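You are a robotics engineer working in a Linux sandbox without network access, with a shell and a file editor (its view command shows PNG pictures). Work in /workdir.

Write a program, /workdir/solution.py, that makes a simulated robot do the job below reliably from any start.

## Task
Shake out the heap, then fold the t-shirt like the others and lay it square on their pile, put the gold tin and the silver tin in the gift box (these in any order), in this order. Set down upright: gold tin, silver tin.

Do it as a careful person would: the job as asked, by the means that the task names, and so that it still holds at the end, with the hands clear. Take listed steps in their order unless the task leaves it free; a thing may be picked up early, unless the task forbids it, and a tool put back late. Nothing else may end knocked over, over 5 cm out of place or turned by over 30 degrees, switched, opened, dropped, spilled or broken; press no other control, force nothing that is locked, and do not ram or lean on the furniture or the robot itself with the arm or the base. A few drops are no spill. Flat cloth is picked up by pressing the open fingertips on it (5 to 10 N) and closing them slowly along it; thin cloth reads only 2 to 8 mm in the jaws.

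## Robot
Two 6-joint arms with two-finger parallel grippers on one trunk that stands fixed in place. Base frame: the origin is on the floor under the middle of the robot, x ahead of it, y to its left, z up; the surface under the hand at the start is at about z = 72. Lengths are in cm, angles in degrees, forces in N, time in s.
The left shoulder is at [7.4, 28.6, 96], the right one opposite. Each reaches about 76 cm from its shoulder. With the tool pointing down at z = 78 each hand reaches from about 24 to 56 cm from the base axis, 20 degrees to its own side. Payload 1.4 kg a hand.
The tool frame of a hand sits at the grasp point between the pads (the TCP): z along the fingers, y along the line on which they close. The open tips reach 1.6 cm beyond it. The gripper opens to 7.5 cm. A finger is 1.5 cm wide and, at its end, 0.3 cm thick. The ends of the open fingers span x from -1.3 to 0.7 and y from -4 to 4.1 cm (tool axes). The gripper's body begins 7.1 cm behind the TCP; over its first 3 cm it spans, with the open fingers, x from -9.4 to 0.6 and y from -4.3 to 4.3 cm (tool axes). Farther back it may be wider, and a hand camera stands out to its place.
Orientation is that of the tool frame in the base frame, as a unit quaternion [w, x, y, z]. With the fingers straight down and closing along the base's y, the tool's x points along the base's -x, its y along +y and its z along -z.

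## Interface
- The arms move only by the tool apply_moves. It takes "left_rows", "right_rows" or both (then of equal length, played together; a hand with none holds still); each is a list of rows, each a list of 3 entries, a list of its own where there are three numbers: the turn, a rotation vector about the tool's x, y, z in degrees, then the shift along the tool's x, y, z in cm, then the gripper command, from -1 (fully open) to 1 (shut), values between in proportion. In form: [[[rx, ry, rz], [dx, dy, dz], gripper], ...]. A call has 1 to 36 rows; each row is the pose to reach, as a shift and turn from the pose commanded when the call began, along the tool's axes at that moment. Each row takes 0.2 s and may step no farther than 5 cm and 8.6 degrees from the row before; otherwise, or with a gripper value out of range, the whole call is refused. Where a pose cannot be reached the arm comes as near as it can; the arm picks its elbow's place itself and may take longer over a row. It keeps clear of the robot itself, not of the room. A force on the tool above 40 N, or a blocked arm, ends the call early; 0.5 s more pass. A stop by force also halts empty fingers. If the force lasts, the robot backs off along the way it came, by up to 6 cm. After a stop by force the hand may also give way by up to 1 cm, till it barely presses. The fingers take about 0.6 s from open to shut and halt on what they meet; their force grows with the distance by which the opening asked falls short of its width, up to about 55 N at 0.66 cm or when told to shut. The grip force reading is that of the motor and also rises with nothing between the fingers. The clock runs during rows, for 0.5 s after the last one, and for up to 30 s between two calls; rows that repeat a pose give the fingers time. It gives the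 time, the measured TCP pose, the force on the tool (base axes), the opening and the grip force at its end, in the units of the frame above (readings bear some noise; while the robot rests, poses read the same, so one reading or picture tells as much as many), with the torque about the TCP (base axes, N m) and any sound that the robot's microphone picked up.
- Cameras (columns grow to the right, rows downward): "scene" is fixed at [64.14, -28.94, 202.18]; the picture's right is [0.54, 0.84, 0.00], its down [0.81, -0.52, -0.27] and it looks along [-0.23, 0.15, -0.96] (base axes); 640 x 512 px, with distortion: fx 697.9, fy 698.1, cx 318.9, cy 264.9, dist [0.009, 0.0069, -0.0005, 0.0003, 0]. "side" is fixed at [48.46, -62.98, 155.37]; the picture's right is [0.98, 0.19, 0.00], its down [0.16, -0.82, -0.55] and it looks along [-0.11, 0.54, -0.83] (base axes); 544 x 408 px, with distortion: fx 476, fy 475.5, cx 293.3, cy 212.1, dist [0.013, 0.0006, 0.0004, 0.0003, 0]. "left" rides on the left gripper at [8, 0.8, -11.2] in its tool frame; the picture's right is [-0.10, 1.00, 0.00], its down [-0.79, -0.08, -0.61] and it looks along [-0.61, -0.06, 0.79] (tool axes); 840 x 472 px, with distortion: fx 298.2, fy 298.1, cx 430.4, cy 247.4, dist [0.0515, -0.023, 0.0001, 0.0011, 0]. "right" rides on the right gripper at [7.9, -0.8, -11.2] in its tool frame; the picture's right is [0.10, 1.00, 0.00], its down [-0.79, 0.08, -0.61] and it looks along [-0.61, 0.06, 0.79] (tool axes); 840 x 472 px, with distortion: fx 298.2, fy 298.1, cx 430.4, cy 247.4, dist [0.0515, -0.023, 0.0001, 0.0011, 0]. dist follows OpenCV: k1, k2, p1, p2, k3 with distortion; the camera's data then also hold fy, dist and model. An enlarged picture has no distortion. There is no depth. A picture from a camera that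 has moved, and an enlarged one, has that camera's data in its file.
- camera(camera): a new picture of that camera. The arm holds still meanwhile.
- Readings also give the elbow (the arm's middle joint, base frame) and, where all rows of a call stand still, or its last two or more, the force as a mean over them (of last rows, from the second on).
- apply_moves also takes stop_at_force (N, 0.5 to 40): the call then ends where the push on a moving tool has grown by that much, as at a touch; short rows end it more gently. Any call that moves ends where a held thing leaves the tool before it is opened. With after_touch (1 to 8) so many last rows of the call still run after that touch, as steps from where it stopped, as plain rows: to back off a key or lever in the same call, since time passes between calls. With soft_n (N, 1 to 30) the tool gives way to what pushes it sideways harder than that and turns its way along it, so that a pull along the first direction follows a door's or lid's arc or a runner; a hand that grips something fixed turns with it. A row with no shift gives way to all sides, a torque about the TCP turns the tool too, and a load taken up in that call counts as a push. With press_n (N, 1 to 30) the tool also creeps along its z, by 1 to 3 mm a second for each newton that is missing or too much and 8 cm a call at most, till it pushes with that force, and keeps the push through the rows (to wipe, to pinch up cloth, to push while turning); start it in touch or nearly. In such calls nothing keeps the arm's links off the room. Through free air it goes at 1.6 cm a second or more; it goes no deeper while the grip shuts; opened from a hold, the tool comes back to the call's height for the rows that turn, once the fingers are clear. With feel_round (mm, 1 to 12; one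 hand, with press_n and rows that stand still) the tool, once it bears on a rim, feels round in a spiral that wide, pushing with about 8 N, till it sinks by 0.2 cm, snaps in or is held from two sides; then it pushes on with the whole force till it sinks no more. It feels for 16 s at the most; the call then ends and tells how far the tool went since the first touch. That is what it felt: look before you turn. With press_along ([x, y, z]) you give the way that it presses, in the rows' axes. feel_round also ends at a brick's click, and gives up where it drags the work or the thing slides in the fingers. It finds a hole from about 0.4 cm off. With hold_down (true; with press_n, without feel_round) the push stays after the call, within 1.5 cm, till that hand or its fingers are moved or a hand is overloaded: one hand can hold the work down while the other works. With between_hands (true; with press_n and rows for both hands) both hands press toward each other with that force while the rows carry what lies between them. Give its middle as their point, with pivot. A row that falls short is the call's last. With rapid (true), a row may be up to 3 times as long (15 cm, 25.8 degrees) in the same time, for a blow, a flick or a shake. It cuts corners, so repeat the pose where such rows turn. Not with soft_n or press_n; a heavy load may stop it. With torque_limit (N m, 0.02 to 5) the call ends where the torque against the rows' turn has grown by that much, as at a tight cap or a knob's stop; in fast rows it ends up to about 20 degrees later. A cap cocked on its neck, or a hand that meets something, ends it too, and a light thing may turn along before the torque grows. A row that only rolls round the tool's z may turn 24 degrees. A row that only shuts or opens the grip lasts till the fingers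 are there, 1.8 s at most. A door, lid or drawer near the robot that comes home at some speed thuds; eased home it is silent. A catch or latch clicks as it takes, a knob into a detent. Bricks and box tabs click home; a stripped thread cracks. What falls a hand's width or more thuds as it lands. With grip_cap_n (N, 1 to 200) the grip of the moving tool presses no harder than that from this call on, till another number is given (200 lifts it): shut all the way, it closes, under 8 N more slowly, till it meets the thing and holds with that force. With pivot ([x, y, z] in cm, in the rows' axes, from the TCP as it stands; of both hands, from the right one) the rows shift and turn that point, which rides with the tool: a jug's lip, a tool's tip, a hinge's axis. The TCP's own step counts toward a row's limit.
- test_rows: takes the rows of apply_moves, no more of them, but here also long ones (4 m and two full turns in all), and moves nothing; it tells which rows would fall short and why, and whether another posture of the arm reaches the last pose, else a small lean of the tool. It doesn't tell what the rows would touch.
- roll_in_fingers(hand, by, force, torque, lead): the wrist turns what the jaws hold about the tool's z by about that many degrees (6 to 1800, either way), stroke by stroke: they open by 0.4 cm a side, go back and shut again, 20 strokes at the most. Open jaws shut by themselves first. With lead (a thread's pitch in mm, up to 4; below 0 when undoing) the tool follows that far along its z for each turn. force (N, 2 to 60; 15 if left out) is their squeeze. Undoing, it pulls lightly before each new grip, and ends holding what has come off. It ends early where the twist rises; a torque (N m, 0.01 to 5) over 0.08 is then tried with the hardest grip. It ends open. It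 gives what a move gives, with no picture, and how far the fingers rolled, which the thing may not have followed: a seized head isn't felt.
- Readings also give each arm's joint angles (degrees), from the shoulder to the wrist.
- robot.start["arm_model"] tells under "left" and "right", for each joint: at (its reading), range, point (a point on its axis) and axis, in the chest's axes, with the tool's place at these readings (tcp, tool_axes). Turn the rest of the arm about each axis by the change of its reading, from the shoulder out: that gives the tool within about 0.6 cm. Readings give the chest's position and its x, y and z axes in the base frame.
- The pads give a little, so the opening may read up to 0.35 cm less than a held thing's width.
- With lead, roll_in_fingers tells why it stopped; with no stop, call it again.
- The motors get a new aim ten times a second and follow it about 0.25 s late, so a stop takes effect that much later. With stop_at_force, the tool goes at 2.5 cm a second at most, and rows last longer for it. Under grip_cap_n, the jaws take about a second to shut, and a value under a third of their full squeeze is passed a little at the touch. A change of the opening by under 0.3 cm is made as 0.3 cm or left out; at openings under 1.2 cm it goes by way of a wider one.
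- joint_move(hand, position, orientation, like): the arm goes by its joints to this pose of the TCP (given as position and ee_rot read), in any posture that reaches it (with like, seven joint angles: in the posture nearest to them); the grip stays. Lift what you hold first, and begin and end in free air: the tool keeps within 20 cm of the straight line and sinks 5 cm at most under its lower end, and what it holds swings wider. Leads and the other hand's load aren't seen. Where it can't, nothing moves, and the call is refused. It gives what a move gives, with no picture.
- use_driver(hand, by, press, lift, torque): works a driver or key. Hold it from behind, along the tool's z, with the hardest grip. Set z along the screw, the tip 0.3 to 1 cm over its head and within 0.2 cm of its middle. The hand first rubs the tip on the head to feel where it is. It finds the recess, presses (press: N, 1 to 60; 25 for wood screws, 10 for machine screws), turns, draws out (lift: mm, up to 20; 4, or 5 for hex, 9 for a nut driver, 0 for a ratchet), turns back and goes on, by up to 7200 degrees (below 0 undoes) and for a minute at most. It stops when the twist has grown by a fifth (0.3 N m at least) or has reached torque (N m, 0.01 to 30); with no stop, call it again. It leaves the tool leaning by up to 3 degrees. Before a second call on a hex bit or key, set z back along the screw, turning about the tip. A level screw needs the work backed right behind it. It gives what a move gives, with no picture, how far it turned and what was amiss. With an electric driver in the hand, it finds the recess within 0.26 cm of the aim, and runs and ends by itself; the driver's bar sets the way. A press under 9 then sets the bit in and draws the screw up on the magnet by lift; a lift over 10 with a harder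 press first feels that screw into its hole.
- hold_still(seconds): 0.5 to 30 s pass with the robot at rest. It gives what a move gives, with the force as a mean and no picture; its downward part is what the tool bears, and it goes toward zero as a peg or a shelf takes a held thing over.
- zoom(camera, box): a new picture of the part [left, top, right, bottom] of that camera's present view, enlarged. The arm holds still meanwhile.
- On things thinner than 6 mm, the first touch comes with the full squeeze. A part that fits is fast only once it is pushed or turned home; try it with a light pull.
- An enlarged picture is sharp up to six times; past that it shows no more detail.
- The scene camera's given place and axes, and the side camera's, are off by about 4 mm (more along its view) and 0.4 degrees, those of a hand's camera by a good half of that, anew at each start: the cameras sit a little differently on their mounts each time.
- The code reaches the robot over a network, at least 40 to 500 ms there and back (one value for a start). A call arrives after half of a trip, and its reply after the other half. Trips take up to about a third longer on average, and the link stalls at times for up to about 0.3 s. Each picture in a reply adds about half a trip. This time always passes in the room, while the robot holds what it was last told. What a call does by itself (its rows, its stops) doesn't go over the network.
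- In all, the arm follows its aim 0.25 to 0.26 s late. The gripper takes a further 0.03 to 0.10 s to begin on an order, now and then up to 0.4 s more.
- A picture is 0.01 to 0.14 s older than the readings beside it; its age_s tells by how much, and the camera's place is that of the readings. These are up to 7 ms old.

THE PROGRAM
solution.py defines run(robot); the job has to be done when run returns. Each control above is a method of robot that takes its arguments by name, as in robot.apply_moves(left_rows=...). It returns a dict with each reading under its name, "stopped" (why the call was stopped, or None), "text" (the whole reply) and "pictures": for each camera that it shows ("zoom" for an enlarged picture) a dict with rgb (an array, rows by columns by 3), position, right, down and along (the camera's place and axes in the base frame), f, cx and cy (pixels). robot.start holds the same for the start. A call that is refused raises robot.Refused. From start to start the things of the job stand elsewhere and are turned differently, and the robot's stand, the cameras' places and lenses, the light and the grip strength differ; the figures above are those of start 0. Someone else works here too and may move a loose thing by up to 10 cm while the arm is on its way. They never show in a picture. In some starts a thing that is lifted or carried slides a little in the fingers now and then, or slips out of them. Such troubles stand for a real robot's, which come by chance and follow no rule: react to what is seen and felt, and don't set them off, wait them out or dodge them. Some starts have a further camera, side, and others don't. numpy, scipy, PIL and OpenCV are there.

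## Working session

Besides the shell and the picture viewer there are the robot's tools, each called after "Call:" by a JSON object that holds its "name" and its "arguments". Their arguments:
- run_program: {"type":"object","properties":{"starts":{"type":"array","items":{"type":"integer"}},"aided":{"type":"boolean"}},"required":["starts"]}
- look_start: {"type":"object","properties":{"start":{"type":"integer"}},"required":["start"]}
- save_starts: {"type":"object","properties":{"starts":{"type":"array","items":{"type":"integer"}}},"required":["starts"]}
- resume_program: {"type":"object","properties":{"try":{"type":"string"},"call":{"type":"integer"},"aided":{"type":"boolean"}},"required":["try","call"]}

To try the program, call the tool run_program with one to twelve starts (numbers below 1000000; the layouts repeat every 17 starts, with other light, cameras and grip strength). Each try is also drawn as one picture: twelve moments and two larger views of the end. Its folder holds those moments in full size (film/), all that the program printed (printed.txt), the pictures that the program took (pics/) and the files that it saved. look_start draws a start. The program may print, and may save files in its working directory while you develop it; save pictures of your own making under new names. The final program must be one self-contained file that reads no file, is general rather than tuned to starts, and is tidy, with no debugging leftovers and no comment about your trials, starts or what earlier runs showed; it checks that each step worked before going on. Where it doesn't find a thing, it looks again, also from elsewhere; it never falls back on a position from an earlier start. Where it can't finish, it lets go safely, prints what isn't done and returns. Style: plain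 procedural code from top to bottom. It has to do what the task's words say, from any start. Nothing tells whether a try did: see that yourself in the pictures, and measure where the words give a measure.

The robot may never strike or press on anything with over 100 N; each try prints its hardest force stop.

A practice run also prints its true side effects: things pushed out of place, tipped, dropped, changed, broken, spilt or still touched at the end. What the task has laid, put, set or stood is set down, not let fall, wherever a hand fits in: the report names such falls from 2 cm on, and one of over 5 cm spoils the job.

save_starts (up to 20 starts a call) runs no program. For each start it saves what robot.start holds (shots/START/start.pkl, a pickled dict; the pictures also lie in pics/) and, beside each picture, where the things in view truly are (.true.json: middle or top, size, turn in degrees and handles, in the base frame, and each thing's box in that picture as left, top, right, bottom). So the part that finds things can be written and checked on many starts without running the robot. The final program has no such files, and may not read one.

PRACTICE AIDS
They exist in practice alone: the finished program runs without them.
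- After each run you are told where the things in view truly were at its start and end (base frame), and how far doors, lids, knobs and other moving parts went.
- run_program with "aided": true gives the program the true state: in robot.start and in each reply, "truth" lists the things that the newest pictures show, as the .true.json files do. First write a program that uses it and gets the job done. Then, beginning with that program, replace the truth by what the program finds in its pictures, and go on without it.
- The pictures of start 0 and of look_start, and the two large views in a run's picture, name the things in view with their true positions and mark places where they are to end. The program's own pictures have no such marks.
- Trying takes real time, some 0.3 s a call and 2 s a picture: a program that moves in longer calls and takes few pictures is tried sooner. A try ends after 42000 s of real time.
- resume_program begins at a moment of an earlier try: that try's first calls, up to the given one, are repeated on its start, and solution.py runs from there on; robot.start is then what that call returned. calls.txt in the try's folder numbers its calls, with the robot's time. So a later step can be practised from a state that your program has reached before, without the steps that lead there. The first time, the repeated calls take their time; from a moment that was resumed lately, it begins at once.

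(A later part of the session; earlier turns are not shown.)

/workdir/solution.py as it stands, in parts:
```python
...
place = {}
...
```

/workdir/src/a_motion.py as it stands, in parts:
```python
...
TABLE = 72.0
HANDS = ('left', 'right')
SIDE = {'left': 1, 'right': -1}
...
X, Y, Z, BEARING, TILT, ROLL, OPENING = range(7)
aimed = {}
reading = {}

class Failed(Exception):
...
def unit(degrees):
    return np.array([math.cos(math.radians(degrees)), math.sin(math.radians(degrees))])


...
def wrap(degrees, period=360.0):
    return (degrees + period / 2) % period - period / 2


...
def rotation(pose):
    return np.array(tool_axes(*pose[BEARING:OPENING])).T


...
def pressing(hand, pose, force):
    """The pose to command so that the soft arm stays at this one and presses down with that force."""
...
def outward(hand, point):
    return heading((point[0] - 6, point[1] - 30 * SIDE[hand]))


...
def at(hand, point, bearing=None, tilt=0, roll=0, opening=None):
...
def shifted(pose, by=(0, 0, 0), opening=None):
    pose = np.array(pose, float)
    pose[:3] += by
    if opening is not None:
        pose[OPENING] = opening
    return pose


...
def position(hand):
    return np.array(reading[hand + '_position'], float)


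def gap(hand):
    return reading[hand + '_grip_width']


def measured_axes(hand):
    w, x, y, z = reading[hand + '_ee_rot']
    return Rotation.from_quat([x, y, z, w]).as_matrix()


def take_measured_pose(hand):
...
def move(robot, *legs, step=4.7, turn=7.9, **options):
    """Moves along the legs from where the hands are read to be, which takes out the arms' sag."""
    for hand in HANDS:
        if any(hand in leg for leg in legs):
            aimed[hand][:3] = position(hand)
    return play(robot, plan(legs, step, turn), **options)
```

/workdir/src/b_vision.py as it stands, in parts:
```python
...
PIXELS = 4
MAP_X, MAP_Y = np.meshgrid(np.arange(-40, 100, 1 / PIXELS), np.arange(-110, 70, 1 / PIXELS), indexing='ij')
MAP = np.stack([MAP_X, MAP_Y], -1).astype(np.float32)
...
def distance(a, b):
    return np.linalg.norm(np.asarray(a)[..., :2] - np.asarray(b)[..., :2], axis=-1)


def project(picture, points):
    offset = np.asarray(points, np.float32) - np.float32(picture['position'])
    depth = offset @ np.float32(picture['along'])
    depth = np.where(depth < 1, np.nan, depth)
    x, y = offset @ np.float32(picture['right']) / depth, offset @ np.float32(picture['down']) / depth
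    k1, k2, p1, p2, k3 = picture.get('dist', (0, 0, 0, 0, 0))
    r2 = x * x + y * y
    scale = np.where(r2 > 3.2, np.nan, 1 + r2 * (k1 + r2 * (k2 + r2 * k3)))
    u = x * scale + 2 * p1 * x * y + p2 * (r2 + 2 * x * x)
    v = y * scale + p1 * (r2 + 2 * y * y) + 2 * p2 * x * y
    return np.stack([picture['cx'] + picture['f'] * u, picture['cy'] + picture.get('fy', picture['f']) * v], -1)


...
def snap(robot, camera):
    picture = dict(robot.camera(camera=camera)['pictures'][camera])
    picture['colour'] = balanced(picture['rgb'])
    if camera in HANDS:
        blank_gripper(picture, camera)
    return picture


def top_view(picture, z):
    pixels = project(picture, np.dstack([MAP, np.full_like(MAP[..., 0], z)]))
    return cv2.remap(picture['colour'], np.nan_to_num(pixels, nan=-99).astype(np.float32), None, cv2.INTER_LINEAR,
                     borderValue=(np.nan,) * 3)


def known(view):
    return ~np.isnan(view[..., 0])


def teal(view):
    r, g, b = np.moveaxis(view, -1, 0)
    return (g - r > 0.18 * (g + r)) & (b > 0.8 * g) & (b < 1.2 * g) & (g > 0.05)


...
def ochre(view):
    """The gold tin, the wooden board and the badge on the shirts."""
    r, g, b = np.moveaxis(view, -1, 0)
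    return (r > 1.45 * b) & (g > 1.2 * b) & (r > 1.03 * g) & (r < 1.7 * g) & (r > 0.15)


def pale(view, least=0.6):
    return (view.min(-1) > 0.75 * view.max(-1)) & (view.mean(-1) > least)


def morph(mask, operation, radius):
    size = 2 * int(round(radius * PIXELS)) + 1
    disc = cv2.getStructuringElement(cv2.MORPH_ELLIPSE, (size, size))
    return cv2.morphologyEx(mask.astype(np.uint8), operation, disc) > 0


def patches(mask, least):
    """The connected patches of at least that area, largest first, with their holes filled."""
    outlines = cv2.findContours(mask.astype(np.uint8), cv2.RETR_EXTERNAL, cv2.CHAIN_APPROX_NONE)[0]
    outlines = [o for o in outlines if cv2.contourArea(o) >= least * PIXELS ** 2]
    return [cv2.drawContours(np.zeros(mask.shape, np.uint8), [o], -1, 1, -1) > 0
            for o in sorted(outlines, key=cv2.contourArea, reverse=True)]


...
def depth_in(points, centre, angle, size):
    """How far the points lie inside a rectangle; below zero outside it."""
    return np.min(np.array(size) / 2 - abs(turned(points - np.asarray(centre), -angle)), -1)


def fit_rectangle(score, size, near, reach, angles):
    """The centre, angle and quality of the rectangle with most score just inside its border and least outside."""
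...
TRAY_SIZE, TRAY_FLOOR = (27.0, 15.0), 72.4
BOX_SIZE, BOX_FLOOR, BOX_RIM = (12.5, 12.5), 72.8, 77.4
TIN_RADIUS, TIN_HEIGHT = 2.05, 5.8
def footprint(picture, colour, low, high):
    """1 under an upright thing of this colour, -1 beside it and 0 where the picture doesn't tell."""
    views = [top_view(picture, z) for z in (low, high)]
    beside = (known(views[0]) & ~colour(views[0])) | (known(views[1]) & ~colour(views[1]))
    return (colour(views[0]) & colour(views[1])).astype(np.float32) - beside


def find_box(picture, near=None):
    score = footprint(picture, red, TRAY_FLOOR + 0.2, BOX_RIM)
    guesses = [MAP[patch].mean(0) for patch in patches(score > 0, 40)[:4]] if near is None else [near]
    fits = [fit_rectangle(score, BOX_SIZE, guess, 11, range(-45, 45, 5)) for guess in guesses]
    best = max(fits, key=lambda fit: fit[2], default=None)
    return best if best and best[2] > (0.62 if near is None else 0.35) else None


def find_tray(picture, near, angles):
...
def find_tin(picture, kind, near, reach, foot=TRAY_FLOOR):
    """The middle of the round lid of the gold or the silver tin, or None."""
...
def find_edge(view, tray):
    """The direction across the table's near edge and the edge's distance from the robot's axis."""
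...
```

```bash
cd /workdir && cat >> src/b_vision.py <<'E'


# ----------------------------------------------------------- pile and table

PILE_SIZE, PILE_TOP = (24.4, 21.5), 78.8
BOARD_SIZE, BOARD_TOP = (30.0, 25.0), 72.6


def cloth_colour(view):
    """The shirts' teal with their print."""
    plain = teal(view)
    return plain | (known(view) & morph(plain, cv2.MORPH_CLOSE, 0.75))


def badge(view):
    return morph(ochre(view) & morph(teal(view), cv2.MORPH_CLOSE, 5), cv2.MORPH_OPEN, 0.5)


def find_pile(picture, near=None, reach=9, angles=range(-90, 90, 5)):
    """The middle of the pile's top and the direction of its length."""
    score = footprint(picture, lambda view: cloth_colour(view) | badge(view), BOARD_TOP + 1, PILE_TOP - 1)
    if near is None:
        board = morph(ochre(top_view(picture, BOARD_TOP)), cv2.MORPH_OPEN, 0.25)
        found = patches(score > 0, 200)
        if not found:
            return None
        near = MAP[max(found, key=lambda patch: (morph(patch, cv2.MORPH_DILATE, 5) & ~patch & board).sum())].mean(0)
    fit = fit_rectangle(score, PILE_SIZE, near, reach, angles)
    return fit if fit[2] > 0.3 else None


def arm_shadow(picture, z):
    """The part of the map that the arms hide from a fixed camera."""
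    shadow = np.zeros(MAP_X.shape, np.uint8)
    eye = np.array(picture['position'])
    for hand in HANDS:
        axes = measured_axes(hand)
        wrist = position(hand) - 4.4 * axes[:, 0] - 14 * axes[:, 2]
        elbow = np.array(reading[hand + '_elbow'])
        upper = wrist - 8 * axes[:, 2]
        chain = [(6, 30 * SIDE[hand], 96), elbow, upper, wrist]
        for point in np.vstack([np.linspace(a, b, 10) for a, b in zip(chain, chain[1:])]):
            scale = (eye[2] - z) / max(eye[2] - point[2], 10)
            row, column = (eye[:2] + (point[:2] - eye[:2]) * scale - MAP[0, 0]) * PIXELS
            cv2.circle(shadow, (int(column), int(row)), int(6 * scale * PIXELS), 1, -1)
    return shadow > 0


def overview(robot, z, wanted):
    """The scene camera's map, filled in from the side camera where it lacks something wanted."""
    view = np.full((*MAP_X.shape, 3), np.nan, np.float32)
    for camera in ('scene', 'side'):
        if camera in place['cameras'] and (wanted & ~known(view)).sum() > 8 * PIXELS ** 2:
            picture = snap(robot, camera)
            more = top_view(picture, z)
            fresh = ~known(view) & (~arm_shadow(picture, z) | cloth_colour(more))
            view[fresh] = more[fresh]
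    return view
E
sed -i 's/^reading = {}$/reading = {}\nplace = {}/' src/a_motion.py
cat >> src/a_motion.py <<'E'


def go(robot, *legs, **options):
    if not move(robot, *legs, **options):
        raise Failed('a move was cut short')


def here(hand, by=(0, 0, 0), opening=None):
    return shifted([*position(hand), *aimed[hand][BEARING:]], by, opening)


def parked(hand, opening=None):
    return at(hand, (26, 42, 100) if hand == 'left' else (22, -54, 100), opening=opening)


def park(robot, *hands):
    lifts = {hand: here(hand, (0, 0, max(0, 88 - position(hand)[2]))) for hand in hands}
    move(robot, lifts, {hand: parked(hand) for hand in hands})


def facing(hand, point, yaw, opening=None):
    """The jaws close across yaw; the fingers lean outward as far as the reach asks."""
    bearing = outward(hand, point)
    return at(hand, point, bearing, 0, np.clip(wrap(yaw - bearing), -102, 102), opening)


def tips_on(pose, z):
    """The pose shifted so that its fingertips, not its grasp point, are over its place and at this height."""
    return shifted(pose, np.array([0, 0, z + 0.3 - pose[Z]]) - 1.6 * rotation(pose)[:, 2])


def let_go(robot, *hands, opening=3):
    move(robot, {hand: here(hand, (0, 0, 0.3), opening) for hand in hands})
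    move(robot, {hand: here(hand, (0, 0, 10)) for hand in hands})
E
cat > src/c_things.py <<'E'


# ------------------------------------------------------------------ survey

def look_at(robot, hand, spot, height=32):
    """A picture from a hand that stands back from the spot, so that its fingers don't hide it."""
    bearing = outward(hand, spot)
    out = np.clip(distance(spot, (6, 30 * SIDE[hand])) - 0.6 * height, 26, 50)
    pose = at(hand, (*(np.array([6, 30 * SIDE[hand]]) + out * unit(bearing)), TABLE + height), bearing, 20, 0, 7.5)
    move(robot, {hand: here(hand, (0, 0, max(0, 88 - position(hand)[2])))}, {hand: pose})
    return snap(robot, hand)


def locate_tray(robot, near=None):
    """The tray's middle and the direction from its tins to its box."""
    for camera in ('scene', 'left', 'right'):
        picture = snap(robot, camera) if camera == 'scene' else look_at(robot, camera, (45, 0) if near is None else near)
        box = find_box(picture)
        guess = box[0] if box else near
        tray = None if guess is None else find_tray(picture, guess, range(-90, 90, 5))
        if camera in HANDS:
            park(robot, camera)
        if tray:
            return tray
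    raise Failed('the tray was not found')


def locate_pile(robot):
    for bearing in (-45, -80, -10, -115):
        picture = look_at(robot, 'right', (6, -30) + 58 * unit(bearing), 38)
        rough = find_pile(picture)
        pile = rough and find_pile(look_at(robot, 'right', rough[0]), rough[0])
        if pile:
            return pile
    raise Failed('the pile was not found')


def survey(robot):
    """Finds the tray, the table's edge, the pile and what else stands in the way."""
    place['cameras'] = list(robot.start['pictures'])
    park(robot, *HANDS)
    tray = place['tray'] = place['tray home'] = locate_tray(robot)
    place['slant'], place['edge'] = find_edge(top_view(snap(robot, 'scene'), TABLE), tray)
    on_table = MAP @ unit(place['slant']) > place['edge'] + 2
    view = overview(robot, TABLE + 1.5, on_table & (MAP_X < 85) & (MAP_Y > 0) & (MAP_Y < 45))
    view = np.where(np.isnan(view), top_view(look_at(robot, 'left', (55, 28), 40), TABLE + 1.5), view)
    view = np.where(np.isnan(view), top_view(look_at(robot, 'left', (36, 26), 36), TABLE + 1.5), view)
    things = morph(known(view) & ~pale(view, 0.42) & ~cloth_colour(view), cv2.MORPH_OPEN, 0.75)
    things &= on_table & (depth_in(MAP, *tray[:2], TRAY_SIZE) < -3) & (MAP_Y > tray[0][1])
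    place['things'] = MAP[::3, ::3][things[::3, ::3]]
    dump('survey', view, [things])
    park(robot, 'left')


# -------------------------------------------------------------------- tray

RIM = TRAY_SIZE[0] / 2 - 0.2


def rim_of(tray):
    return np.array([*(tray[0] - RIM * unit(tray[1])), tray[1]])


def tray_passes(start, end, room):
    """Whether the tray clears the other things while its near rim goes straight from start to end."""
    return not any((depth_in(place['things'], rim[:2] + RIM * unit(rim[2]), rim[2], TRAY_SIZE) > -room).any()
                   for rim in np.linspace(start, end, 9)[1:])


def tray_route(start, end):
    """The rim's way round the other things, with one bend as far to the left as may be."""
    low, high = sorted((start[1], end[1]))
    for room in (1.5, 0.5):
        for y in np.arange(high, low - 0.1, -1.5):
            bend = np.array([max(start[0], end[0]), y, 0])
            if tray_passes(start, bend, room) and tray_passes(bend, end, room):
                return [bend, end]
    return None


def tray_parking():
    """A free place for the tray's near rim, as far from the middle of the table as the left arm reaches."""
    spots = [np.array([x, y, 0]) for x in np.arange(36, 60, 1.5) for y in np.arange(0, 31, 1.5)
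             if distance((x, y), (6, 30)) < 53]
    for spot in sorted(spots, key=lambda spot: -spot[1] - 0.25 * spot[0]):
        if tray_passes(spot, spot, 2) and tray_route(rim_of(place['tray']), spot):
            return spot
    raise Failed('there is no free place for the tray')


def slide_tray(robot, goal):
    """Takes the tray by its near rim and slides it till the rim is at the goal."""
    def pose(rim, lift=0, opening=None):
        return tips_on(facing('left', (*rim[:2], TABLE + 3), rim[2] - 90, opening), TRAY_FLOOR + lift)

    for _ in range(6):
        rim = rim_of(place['tray'])
        if distance(rim, goal) < 2.5 and abs(rim[2] - goal[2]) < 8:
            return
        for _ in range(3):
            move(robot, {'left': pose(rim, 14, 7.5)}, {'left': pose(rim, 7, 7.5)})
            seen = find_tray(snap(robot, 'left'), place['tray'][0], np.arange(-40, 41, 5) + rim[2])
            place['tray'] = seen or place['tray']
            rim, before = rim_of(place['tray']), rim
            if distance(rim, before) < 2:
                break
        pressed = pressing('left', pose(rim, 0, 3), 3)
        move(robot, {'left': pose(rim, 6, 3)}, {'left': pose(rim, 0, 3)}, {'left': pressed},
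             {'left': shifted(pressed, opening=0), 'rows': 4}, {'left': pose(rim, 0.5, 0)}, step=2.5)
        if 0.1 < gap('left') < 0.8:
            move(robot, *({'left': pose(bend, 0.6)} for bend in tray_route(rim, goal) or [goal]), step=2, turn=4)
        held = np.array([*position('left')[:2], aimed['left'][BEARING] + aimed['left'][ROLL] + 90])
        let_go(robot, 'left')
        park(robot, 'left')
        place['tray'] = locate_tray(robot, held[:2] + RIM * unit(held[2]))
    raise Failed('the tray did not get to its place')


# -------------------------------------------------------------------- tins

def locate_tin(robot, kind):
    centre = place['tray'][0]
    for camera in ('scene', 'left', 'right'):
        picture = snap(robot, camera) if camera == 'scene' else look_at(robot, camera, centre)
        tin, box = find_tin(picture, kind, centre, 22), find_box(picture)
        if camera in HANDS:
            park(robot, camera)
        if tin is not None and box:
            return tin, box, find_tin(picture, 'silver' if kind == 'gold' else 'gold', centre, 22)
    raise Failed('the %s tin was not found' % kind)


def in_box(tin, box):
    return tin is not None and depth_in(tin, *box[:2], BOX_SIZE) > 1


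def grip_bearing(hand, tin, box, other):
    """The bearing at which the open fingers pass farthest from the box and the other tin."""
    def room(bearing):
        fingers = np.array([tin + side * 3.8 * unit(bearing + 90) for side in (1, -1)])
        from_tin = 9 if other is None else distance(fingers, other).min() - TIN_RADIUS
        return min(2.5, from_tin, -depth_in(fingers, *box[:2], BOX_SIZE).max())

    straight = outward(hand, tin)
    return max(straight + np.arange(-60, 61, 10), key=lambda bearing: room(bearing) - abs(bearing - straight) / 80)


def put_tin_in_box(robot, kind):
    grip = TRAY_FLOOR + TIN_HEIGHT - 1
    for _ in range(5):
        tin, box, other = locate_tin(robot, kind)
        if in_box(tin, box):
            return
        hand = min(HANDS, key=lambda hand: distance(box[0], (6, 30 * SIDE[hand])))
        bearing = outward(hand, box[0])
        spread = 7 / (1.6 + abs(unit(bearing - box[1])).max())
        offset = spread * unit(bearing)
        if in_box(other, box):
            offset = max((offset, -offset), key=lambda offset: distance(box[0] + offset, other))
        taking = grip_bearing(hand, tin, box, other)
        tilt = max(at(hand, (*(box[0] + offset), grip + 7), bearing)[TILT], at(hand, (*tin, grip + 7), taking)[TILT])

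        def pose(spot, z, yaw, opening=np.nan):
            return np.array([*spot, z, yaw, tilt, 0, opening])

        move(robot, {hand: pose(tin, grip + 12, taking, 7.5)}, {hand: pose(tin, grip + 5, taking)})
        seen = find_tin(snap(robot, hand), kind, tin, 3.5)
        if seen is not None:
            move(robot, {hand: pose(seen, grip + 4, taking, 6.8)}, {hand: pose(seen, grip, taking)}, step=2)
            move(robot, {hand: pose(seen, grip, taking)})
            move(robot, {hand: here(hand, opening=0), 'rows': 5}, grip_cap_n=25)
            taken_at = position(hand)[2]
            if abs(gap(hand) - 2 * TIN_RADIUS) < 0.7 and move(
                    robot, {hand: here(hand, (0, 0, 7))}, {hand: pose(box[0] + offset, taken_at + 7, bearing)}, step=2.5):
                box = find_box(snap(robot, hand), box[0]) or box
                move(robot, {hand: pose(box[0] + offset, taken_at + 6.5, bearing)})
                down = pose(box[0] + offset, taken_at + BOX_FLOOR - TRAY_FLOOR, bearing)
                move(robot, {hand: down}, {hand: pressing(hand, down, 2)}, step=1.5)
            move(robot, {hand: here(hand, opening=max(5.4, gap(hand)))}, grip_cap_n=200)
            move(robot, {hand: here(hand, (0, 0, 8))}, step=2.5)
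        park(robot, hand)
    raise Failed('the %s tin did not get into the box' % kind)
E
cat > src/x_debug.py <<'E'


import os, time
START = int(os.getcwd().split('start')[-1].split('_')[0]) if 'start' in os.getcwd() else 0
_LOG = open('log.txt', 'w')
NCALL = [0]
TRUTH = {}
def log(*a):
    def f(v):
        if isinstance(v, (np.ndarray, float, np.floating)): return np.round(np.asarray(v, float), 2 if np.ndim(v) == 0 else 1).tolist()
        if isinstance(v, (tuple, list)): return [f(x) for x in v]
        if isinstance(v, dict): return {k: f(x) for k, x in v.items()}
        return v
    print(*[f(v) for v in a], file=_LOG, flush=True)
def note_truth(r):
    for t in r.get('truth', []) if isinstance(r.get('truth'), list) else []:
        if 'centre' in t: TRUTH[t['name'] + (' %d' % round((t['centre'][2] - 73.6) / 2.1) if t['name'].startswith('folded') else '')] = t
def shirt_truth():
    return TRUTH.get('teal promo t-shirt', {})
def which(p):
    if 'own_corners' not in shirt_truth(): return None
    c = np.array(shirt_truth()['own_corners']); d = np.linalg.norm(c[:, :len(p)] - p, axis=1)
    return 'HHSS'[d.argmin()] + '%d:%.0f' % (d.argmin(), d.min())
class Spy:
    def __init__(s, robot):
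        s.robot = robot; s.start = robot.start; s.Refused = robot.Refused; s.t0 = time.time(); note_truth(robot.start)
    def __getattr__(s, name):
        def call(**k):
            import sys
            f = sys._getframe(1); names = []
            while f and f.f_code.co_name != 'run':
                if f.f_code.co_name not in ('play', 'move', 'go', 'snap', 'overview', '<listcomp>', '<dictcomp>'): names.append(f.f_code.co_name)
                f = f.f_back
            r = getattr(s.robot, name)(**k); NCALL[0] += 1; note_truth(r)
            tag = '%d %s' % (NCALL[0], '<'.join(names[:2]))
            if name == 'apply_moves':
                parts = []
                for h in HANDS:
                    if h + '_rows' in k:
                        w, x, y, z = r[h + '_ee_rot']
                        e = np.degrees((Rotation.from_quat([x, y, z, w]).inv() * Rotation.from_matrix(rotation(aimed[h]))).magnitude())
                        parts.append('%s %s e%s %.0f° F%s w%.2f' % (h[0], ','.join('%.1f' % v for v in aimed[h][:3]) + ',' + ','.join('%.0f' % v for v in aimed[h][3:6]), ','.join('%.1f' % v for v in np.array(r[h + '_position']) - aimed[h][:3]), e, ','.join('%.0f' % v for v in r[h + '_ft_force']), r[h + '_grip_width']))
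                log(tag, 't=%.0f/%.0f' % (r['time'], time.time() - s.t0), ' | '.join(parts))
                extra = [l for l in r['text'].split('\n') if not l.startswith(('time', 'left_', 'right_', 'chest', 'truth')) and 'joints allow' not in l]
                if extra or r['stopped']: log('    TEXT', (r['stopped'] or '')[:110], ' | '.join(extra)[:300])
            else:
                t = shirt_truth()
                log(tag, k.get('camera', name), *([np.array(t['own_corners']).round().astype(int).tolist(), 'neck', t.get('neck'), 'open', t.get('lies_open')] if t and k.get('camera') == 'scene' and 'own_corners' in t else []))
            return r
        return call
def dump(name, view, masks=(), points=(), box=(10, 95, -75, 45), lines=()):
    im = np.clip(np.nan_to_num(view) * 215, 0, 255).astype(np.uint8)[:, :, ::-1].copy()
    px = lambda p: (int((p[1] + 110) * PIXELS), int((p[0] + 40) * PIXELS))
    a, b = px((box[0], box[2])), px((box[1], box[3]))
    if box == (10, 95, -75, 45):
        import pickle
        with open('d_%03d_%s.pkl' % (NCALL[0], name), 'wb') as f:
            pickle.dump({'view': np.float16(view[a[1]:b[1], a[0]:b[0]]), 'truth': shirt_truth(), 'place': place, 'aimed': aimed, 'reading': {k: v for k, v in reading.items() if k not in ('pictures', 'truth', 'text')}}, f)
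    for m, c in zip(masks, ((0, 255, 255), (255, 0, 255), (0, 128, 255))):
        cv2.drawContours(im, cv2.findContours(m.astype(np.uint8), cv2.RETR_LIST, cv2.CHAIN_APPROX_NONE)[0], -1, c, 1)
    for p in points: cv2.circle(im, px(p), 4, (0, 0, 255), -1)
    for P in lines: cv2.polylines(im, [np.array([px(p) for p in P])], True, (0, 0, 255), 1)
    t = shirt_truth()
    if 'own_corners' in t:
        for i, p in enumerate(t['own_corners']): cv2.circle(im, px(p), 3, (255, 128, 0) if i < 2 else (255, 255, 255), -1)
        if t.get('neck'): cv2.circle(im, px(t['neck']), 3, (0, 255, 0), -1)
    cv2.imwrite('v_%03d_%s.png' % (NCALL[0], name), im[max(a[1], 0):b[1], max(a[0], 0):b[0]][::-1, ::-1])
E
cat > src/t1.py <<'E'


def run(robot):
    robot = Spy(robot); reading.update(robot.start)
    for hand in HANDS: take_measured_pose(hand)
    try:
        survey(robot)
        log('tray', place['tray'], 'edge', place['slant'], place['edge'])
        pile = locate_pile(robot); log('pile', pile); park(robot, 'right')
        if abs(place['slant']) < 10:
            spot = tray_parking(); log('parking', spot)
            slide_tray(robot, spot); log('tray', place['tray'])
            slide_tray(robot, rim_of(place['tray home'])); log('tray', place['tray'])
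        for kind in ('gold', 'silver'):
            put_tin_in_box(robot, kind)
    except Failed as trouble:
        print('Not done:', trouble)
E
cat > mk.sh <<'E'
#!/bin/bash
cat src/[a-e]_*.py src/x_debug.py "$@" > solution.py && python3 -m py_compile solution.py
E
./mk.sh src/t1.py; cat vm.py pm.py
```

```text
import sys,glob,numpy as np,cv2
from tools_mont import mont
run=sys.argv[1]; pat=sys.argv[2]; cols=int(sys.argv[3]); sc=float(sys.argv[4]); starts=sys.argv[5:]
ds=sorted(glob.glob(f'runs/{run}_start*'),key=lambda d:int(d.split('start')[-1].split('_')[0]))
if starts: ds=[d for d in ds if d.split('start')[-1] in starts]
fs=[];lab=[]
for d in ds:
    f=sorted(x for p in pat.split(',') for x in glob.glob(d+'/'+p))
    fs+=f; lab+=[d.split('start')[-1]+' '+x.split('/')[-1][:-4] for x in f]
mont(fs,'tmp/m.png',cols,sc,lab); print(len(fs))
import sys,glob
from tools_mont import mont
fs=sorted(glob.glob(f'runs/{sys.argv[1]}_start*/pics/*.png'))
if len(sys.argv)>4: fs=eval('fs['+sys.argv[4]+']')
mont(fs,'tmp/m.png',int(sys.argv[2]),float(sys.argv[3]),[f.split('/')[-1][:-4] for f in fs]); print(len(fs))
```

Call:
{"name": "run_program", "arguments": {"starts": [1,6,11,16]}}

```text
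start 1: the program ran to its end; ended at 163 s after 82 calls; force stops 0; side effects: none; picture: runs/030_start1/film.png
truly, at the start (base frame, cm): teal promo t-shirt middle [45.2, -38.9, 75.5], its own corners (two of the hem, then the upper outer ends) [[39.1, -41.4, 72.1], [44.2, -36.6, 72.1], [56.0, -39.9, 72.1], [47.5, -42.8, 72.1]], the middle of its top edge [46.7, -41.1, 79.6], 17% lying open; gold tin middle [34.0, 5.5, 75.3], turned -102.0 degrees; gift box top [46.5, -1.0, 72.8], turned -102.0 degrees; silver tin middle [32.5, -1.8, 75.3], turned -102.0 degrees; gift tray middle [40.6, 0.3, 72.5], turned -102.0 degrees; gift box middle [46.5, -1.0, 74.9], turned -102.0 degrees; barcode reader clear key middle [31.6, 28.8, 76.3], slid to -0.0 (shut 0.0, open 0.2); barcode reader middle [34.0, 29.0, 74.2], turned -30.0 degrees; barcode reader power key middle [33.0, 31.2, 76.3], slid to -0.0 (shut 0.0, open 0.2)
truly, at the end (base frame, cm): teal promo t-shirt middle [45.2, -38.9, 75.5], its own corners (two of the hem, then the upper outer ends) [[39.1, -41.4, 72.1], [44.2, -36.6, 72.1], [56.0, -39.9, 72.1], [47.5, -42.8, 72.1]], the middle of its top edge [46.7, -41.1, 79.6], 17% lying open; gold tin middle [35.4, 7.7, 75.3], turned -104.0 degrees; gift box top [47.9, 1.1, 72.8], turned -103.0 degrees; silver tin middle [33.8, 0.6, 75.3], turned -104.0 degrees; barcode reader power key middle [33.0, 31.2, 76.3], slid to -0.0 (shut 0.0, open 0.2); barcode reader clear key middle [31.6, 28.8, 76.3], slid to -0.0 (shut 0.0, open 0.2); barcode reader middle [34.0, 29.0, 74.2], turned -30.0 degrees; folded teal t-shirt middle [45.2, -72.7, 77.8], turned -89.0 degrees; folded teal t-shirt middle [45.9, -72.1, 75.7], turned -88.0 degrees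; strawberry wafer pack middle [52.0, 43.5, 73.1], turned -86.0 degrees; folded teal t-shirt middle [45.0, -72.9, 73.6], turned -91.0 degrees; t-shirt board middle [45.2, -72.8, 72.3], turned -89.0 degrees
truly, parts that move: barcode reader clear key slides from 0 (shut) to 2 (open) mm: -0 at the start, -0 to -0 on the way, -0 at the end; barcode reader power key slides from 0 (shut) to 2 (open) mm: -0 at the start, -0 to -0 on the way, -0 at the end
Not done: the tray did not get to its place

start 6: the program ran to its end; ended at 89 s after 59 calls; force stops 0; side effects: none; picture: runs/030_start6/film.png
truly, at the start (base frame, cm): teal promo t-shirt middle [52.7, -37.9, 75.6], its own corners (two of the hem, then the upper outer ends) [[53.1, -30.6, 72.3], [54.8, -39.1, 74.0], [42.6, -39.5, 72.1], [60.4, -32.5, 72.1]], the middle of its top edge [47.9, -47.2, 72.3], 16% lying open; gold tin middle [36.8, 6.5, 75.3], turned -94.0 degrees; gift box top [50.0, 1.8, 72.8], turned -94.0 degrees; silver tin middle [36.3, -0.9, 75.3], turned -94.0 degrees; gift tray middle [44.1, 2.3, 72.5], turned -94.0 degrees; gift box middle [50.0, 1.8, 74.9], turned -94.0 degrees; barcode reader clear key middle [36.6, 28.8, 76.3], slid to -0.0 (shut 0.0, open 0.2); barcode reader middle [39.0, 29.0, 74.2], turned -30.0 degrees; barcode reader power key middle [38.0, 31.2, 76.3], slid to -0.0 (shut 0.0, open 0.2)
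truly, at the end (base frame, cm): teal promo t-shirt middle [52.7, -37.9, 75.6], its own corners (two of the hem, then the upper outer ends) [[53.1, -30.6, 72.3], [54.8, -39.1, 74.0], [42.6, -39.5, 72.1], [60.4, -32.5, 72.1]], the middle of its top edge [47.9, -47.2, 72.3], 16% lying open; gold tin middle [54.5, 1.4, 75.7], turned -82.0 degrees; gift box top [51.7, 2.8, 72.8], turned -95.0 degrees; silver tin middle [50.3, 4.7, 75.7], turned -81.0 degrees; barcode reader power key middle [38.0, 31.2, 76.3], slid to -0.0 (shut 0.0, open 0.2); barcode reader clear key middle [36.6, 28.8, 76.3], slid to -0.0 (shut 0.0, open 0.2); barcode reader middle [39.0, 29.0, 74.2], turned -30.0 degrees; folded teal t-shirt middle [49.8, -68.2, 77.8], turned -80.0 degrees; folded teal t-shirt middle [50.4, -67.1, 75.7], turned -79.0 degrees; folded teal t-shirt middle [50.0, -67.8, 73.6], turned -82.0 degrees; strawberry wafer pack middle [57.0, 43.5, 73.1], turned -86.0 degrees; t-shirt board middle [49.8, -68.3, 72.3], turned -80.0 degrees
truly, parts that move: barcode reader clear key slides from 0 (shut) to 2 (open) mm: -0 at the start, -0 to -0 on the way, -0 at the end; barcode reader power key slides from 0 (shut) to 2 (open) mm: -0 at the start, -0 to -0 on the way, -0 at the end

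start 11: the program ran to its end; ended at 115 s after 68 calls; force stops 0; side effects: none; picture: runs/030_start11/film.png
truly, at the start (base frame, cm): teal promo t-shirt middle [56.3, -47.1, 75.6], its own corners (two of the hem, then the upper outer ends) [[55.9, -54.5, 72.3], [54.2, -45.9, 74.0], [66.4, -45.6, 72.1], [48.6, -52.5, 72.1]], the middle of its top edge [61.1, -37.8, 72.3], 17% lying open; gold tin middle [42.8, -5.8, 75.3], turned -90.0 degrees; gift box top [56.3, -9.4, 72.8], turned -90.0 degrees; silver tin middle [42.8, -13.2, 75.3], turned -90.0 degrees; barcode reader clear key middle [41.6, 18.8, 76.3], slid to -0.0 (shut 0.0, open 0.2); barcode reader power key middle [43.0, 21.2, 76.3], slid to -0.0 (shut 0.0, open 0.2); barcode reader middle [44.0, 19.0, 74.2], turned -30.0 degrees; gift tray middle [50.3, -9.5, 72.5], turned -90.0 degrees; gift box middle [56.3, -9.4, 74.9], turned -90.0 degrees
truly, at the end (base frame, cm): teal promo t-shirt middle [56.3, -47.1, 75.6], its own corners (two of the hem, then the upper outer ends) [[55.9, -54.5, 72.3], [54.2, -45.9, 74.0], [66.4, -45.6, 72.1], [48.6, -52.5, 72.1]], the middle of its top edge [61.1, -37.8, 72.3], 17% lying open; gold tin middle [60.6, -7.1, 75.7], turned -100.0 degrees; gift box top [57.0, -7.7, 72.8], turned -91.0 degrees; silver tin middle [56.5, -8.5, 75.7], turned -98.0 degrees; barcode reader power key middle [43.0, 21.2, 76.3], slid to -0.0 (shut 0.0, open 0.2); barcode reader clear key middle [41.6, 18.8, 76.3], slid to -0.0 (shut 0.0, open 0.2); barcode reader middle [44.0, 19.0, 74.2], turned -30.0 degrees
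truly, parts that move: barcode reader clear key slides from 0 (shut) to 2 (open) mm: -0 at the start, -0 to -0 on the way, -0 at the end; barcode reader power key slides from 0 (shut) to 2 (open) mm: -0 at the start, -0 to -0 on the way, -0 at the end

start 16: the program ran to its end; ended at 130 s after 80 calls; force stops 0; side effects: none; picture: runs/030_start16/film.png
truly, at the start (base frame, cm): teal promo t-shirt middle [12.5, -56.5, 75.5], its own corners (two of the hem, then the upper outer ends) [[18.6, -59.1, 72.1], [11.6, -58.8, 72.1], [5.6, -48.1, 72.1], [13.6, -52.1, 72.1]], the middle of its top edge [13.0, -53.9, 79.7], 17% lying open; gold tin middle [27.4, -18.3, 75.3], turned -137.0 degrees; gift box top [33.8, -30.7, 72.8], turned -137.0 degrees; silver tin middle [21.9, -23.3, 75.3], turned -137.0 degrees; gift box middle [33.8, -30.7, 74.9], turned -137.0 degrees; gift tray middle [29.7, -26.3, 72.5], turned -137.0 degrees; barcode reader clear key middle [46.2, 1.6, 76.3], slid to -0.0 (shut 0.0, open 0.2); barcode reader power key middle [48.9, 2.3, 76.3], slid to -0.0 (shut 0.0, open 0.2); barcode reader middle [48.1, 0.0, 74.2], turned -75.0 degrees
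truly, at the end (base frame, cm): teal promo t-shirt middle [12.5, -56.5, 75.5], its own corners (two of the hem, then the upper outer ends) [[18.6, -59.1, 72.1], [11.6, -58.8, 72.1], [5.6, -48.1, 72.1], [13.6, -52.1, 72.1]], the middle of its top edge [13.0, -53.9, 79.7], 17% lying open; gold tin middle [37.2, -30.9, 75.7], turned -169.0 degrees; gift box top [33.8, -30.7, 72.8], turned -137.0 degrees; silver tin middle [21.9, -23.3, 75.3], turned -137.0 degrees; gift box middle [33.8, -30.7, 74.9], turned -137.0 degrees; gift tray middle [29.7, -26.3, 72.5], turned -137.0 degrees
truly, parts that move: barcode reader clear key slides from 0 (shut) to 2 (open) mm: -0 at the start, -0 to -0 on the way, -0 at the end; barcode reader power key slides from 0 (shut) to 2 (open) mm: -0 at the start, -0 to -0 on the way, -0 at the end
Not done: the silver tin did not get into the box
```

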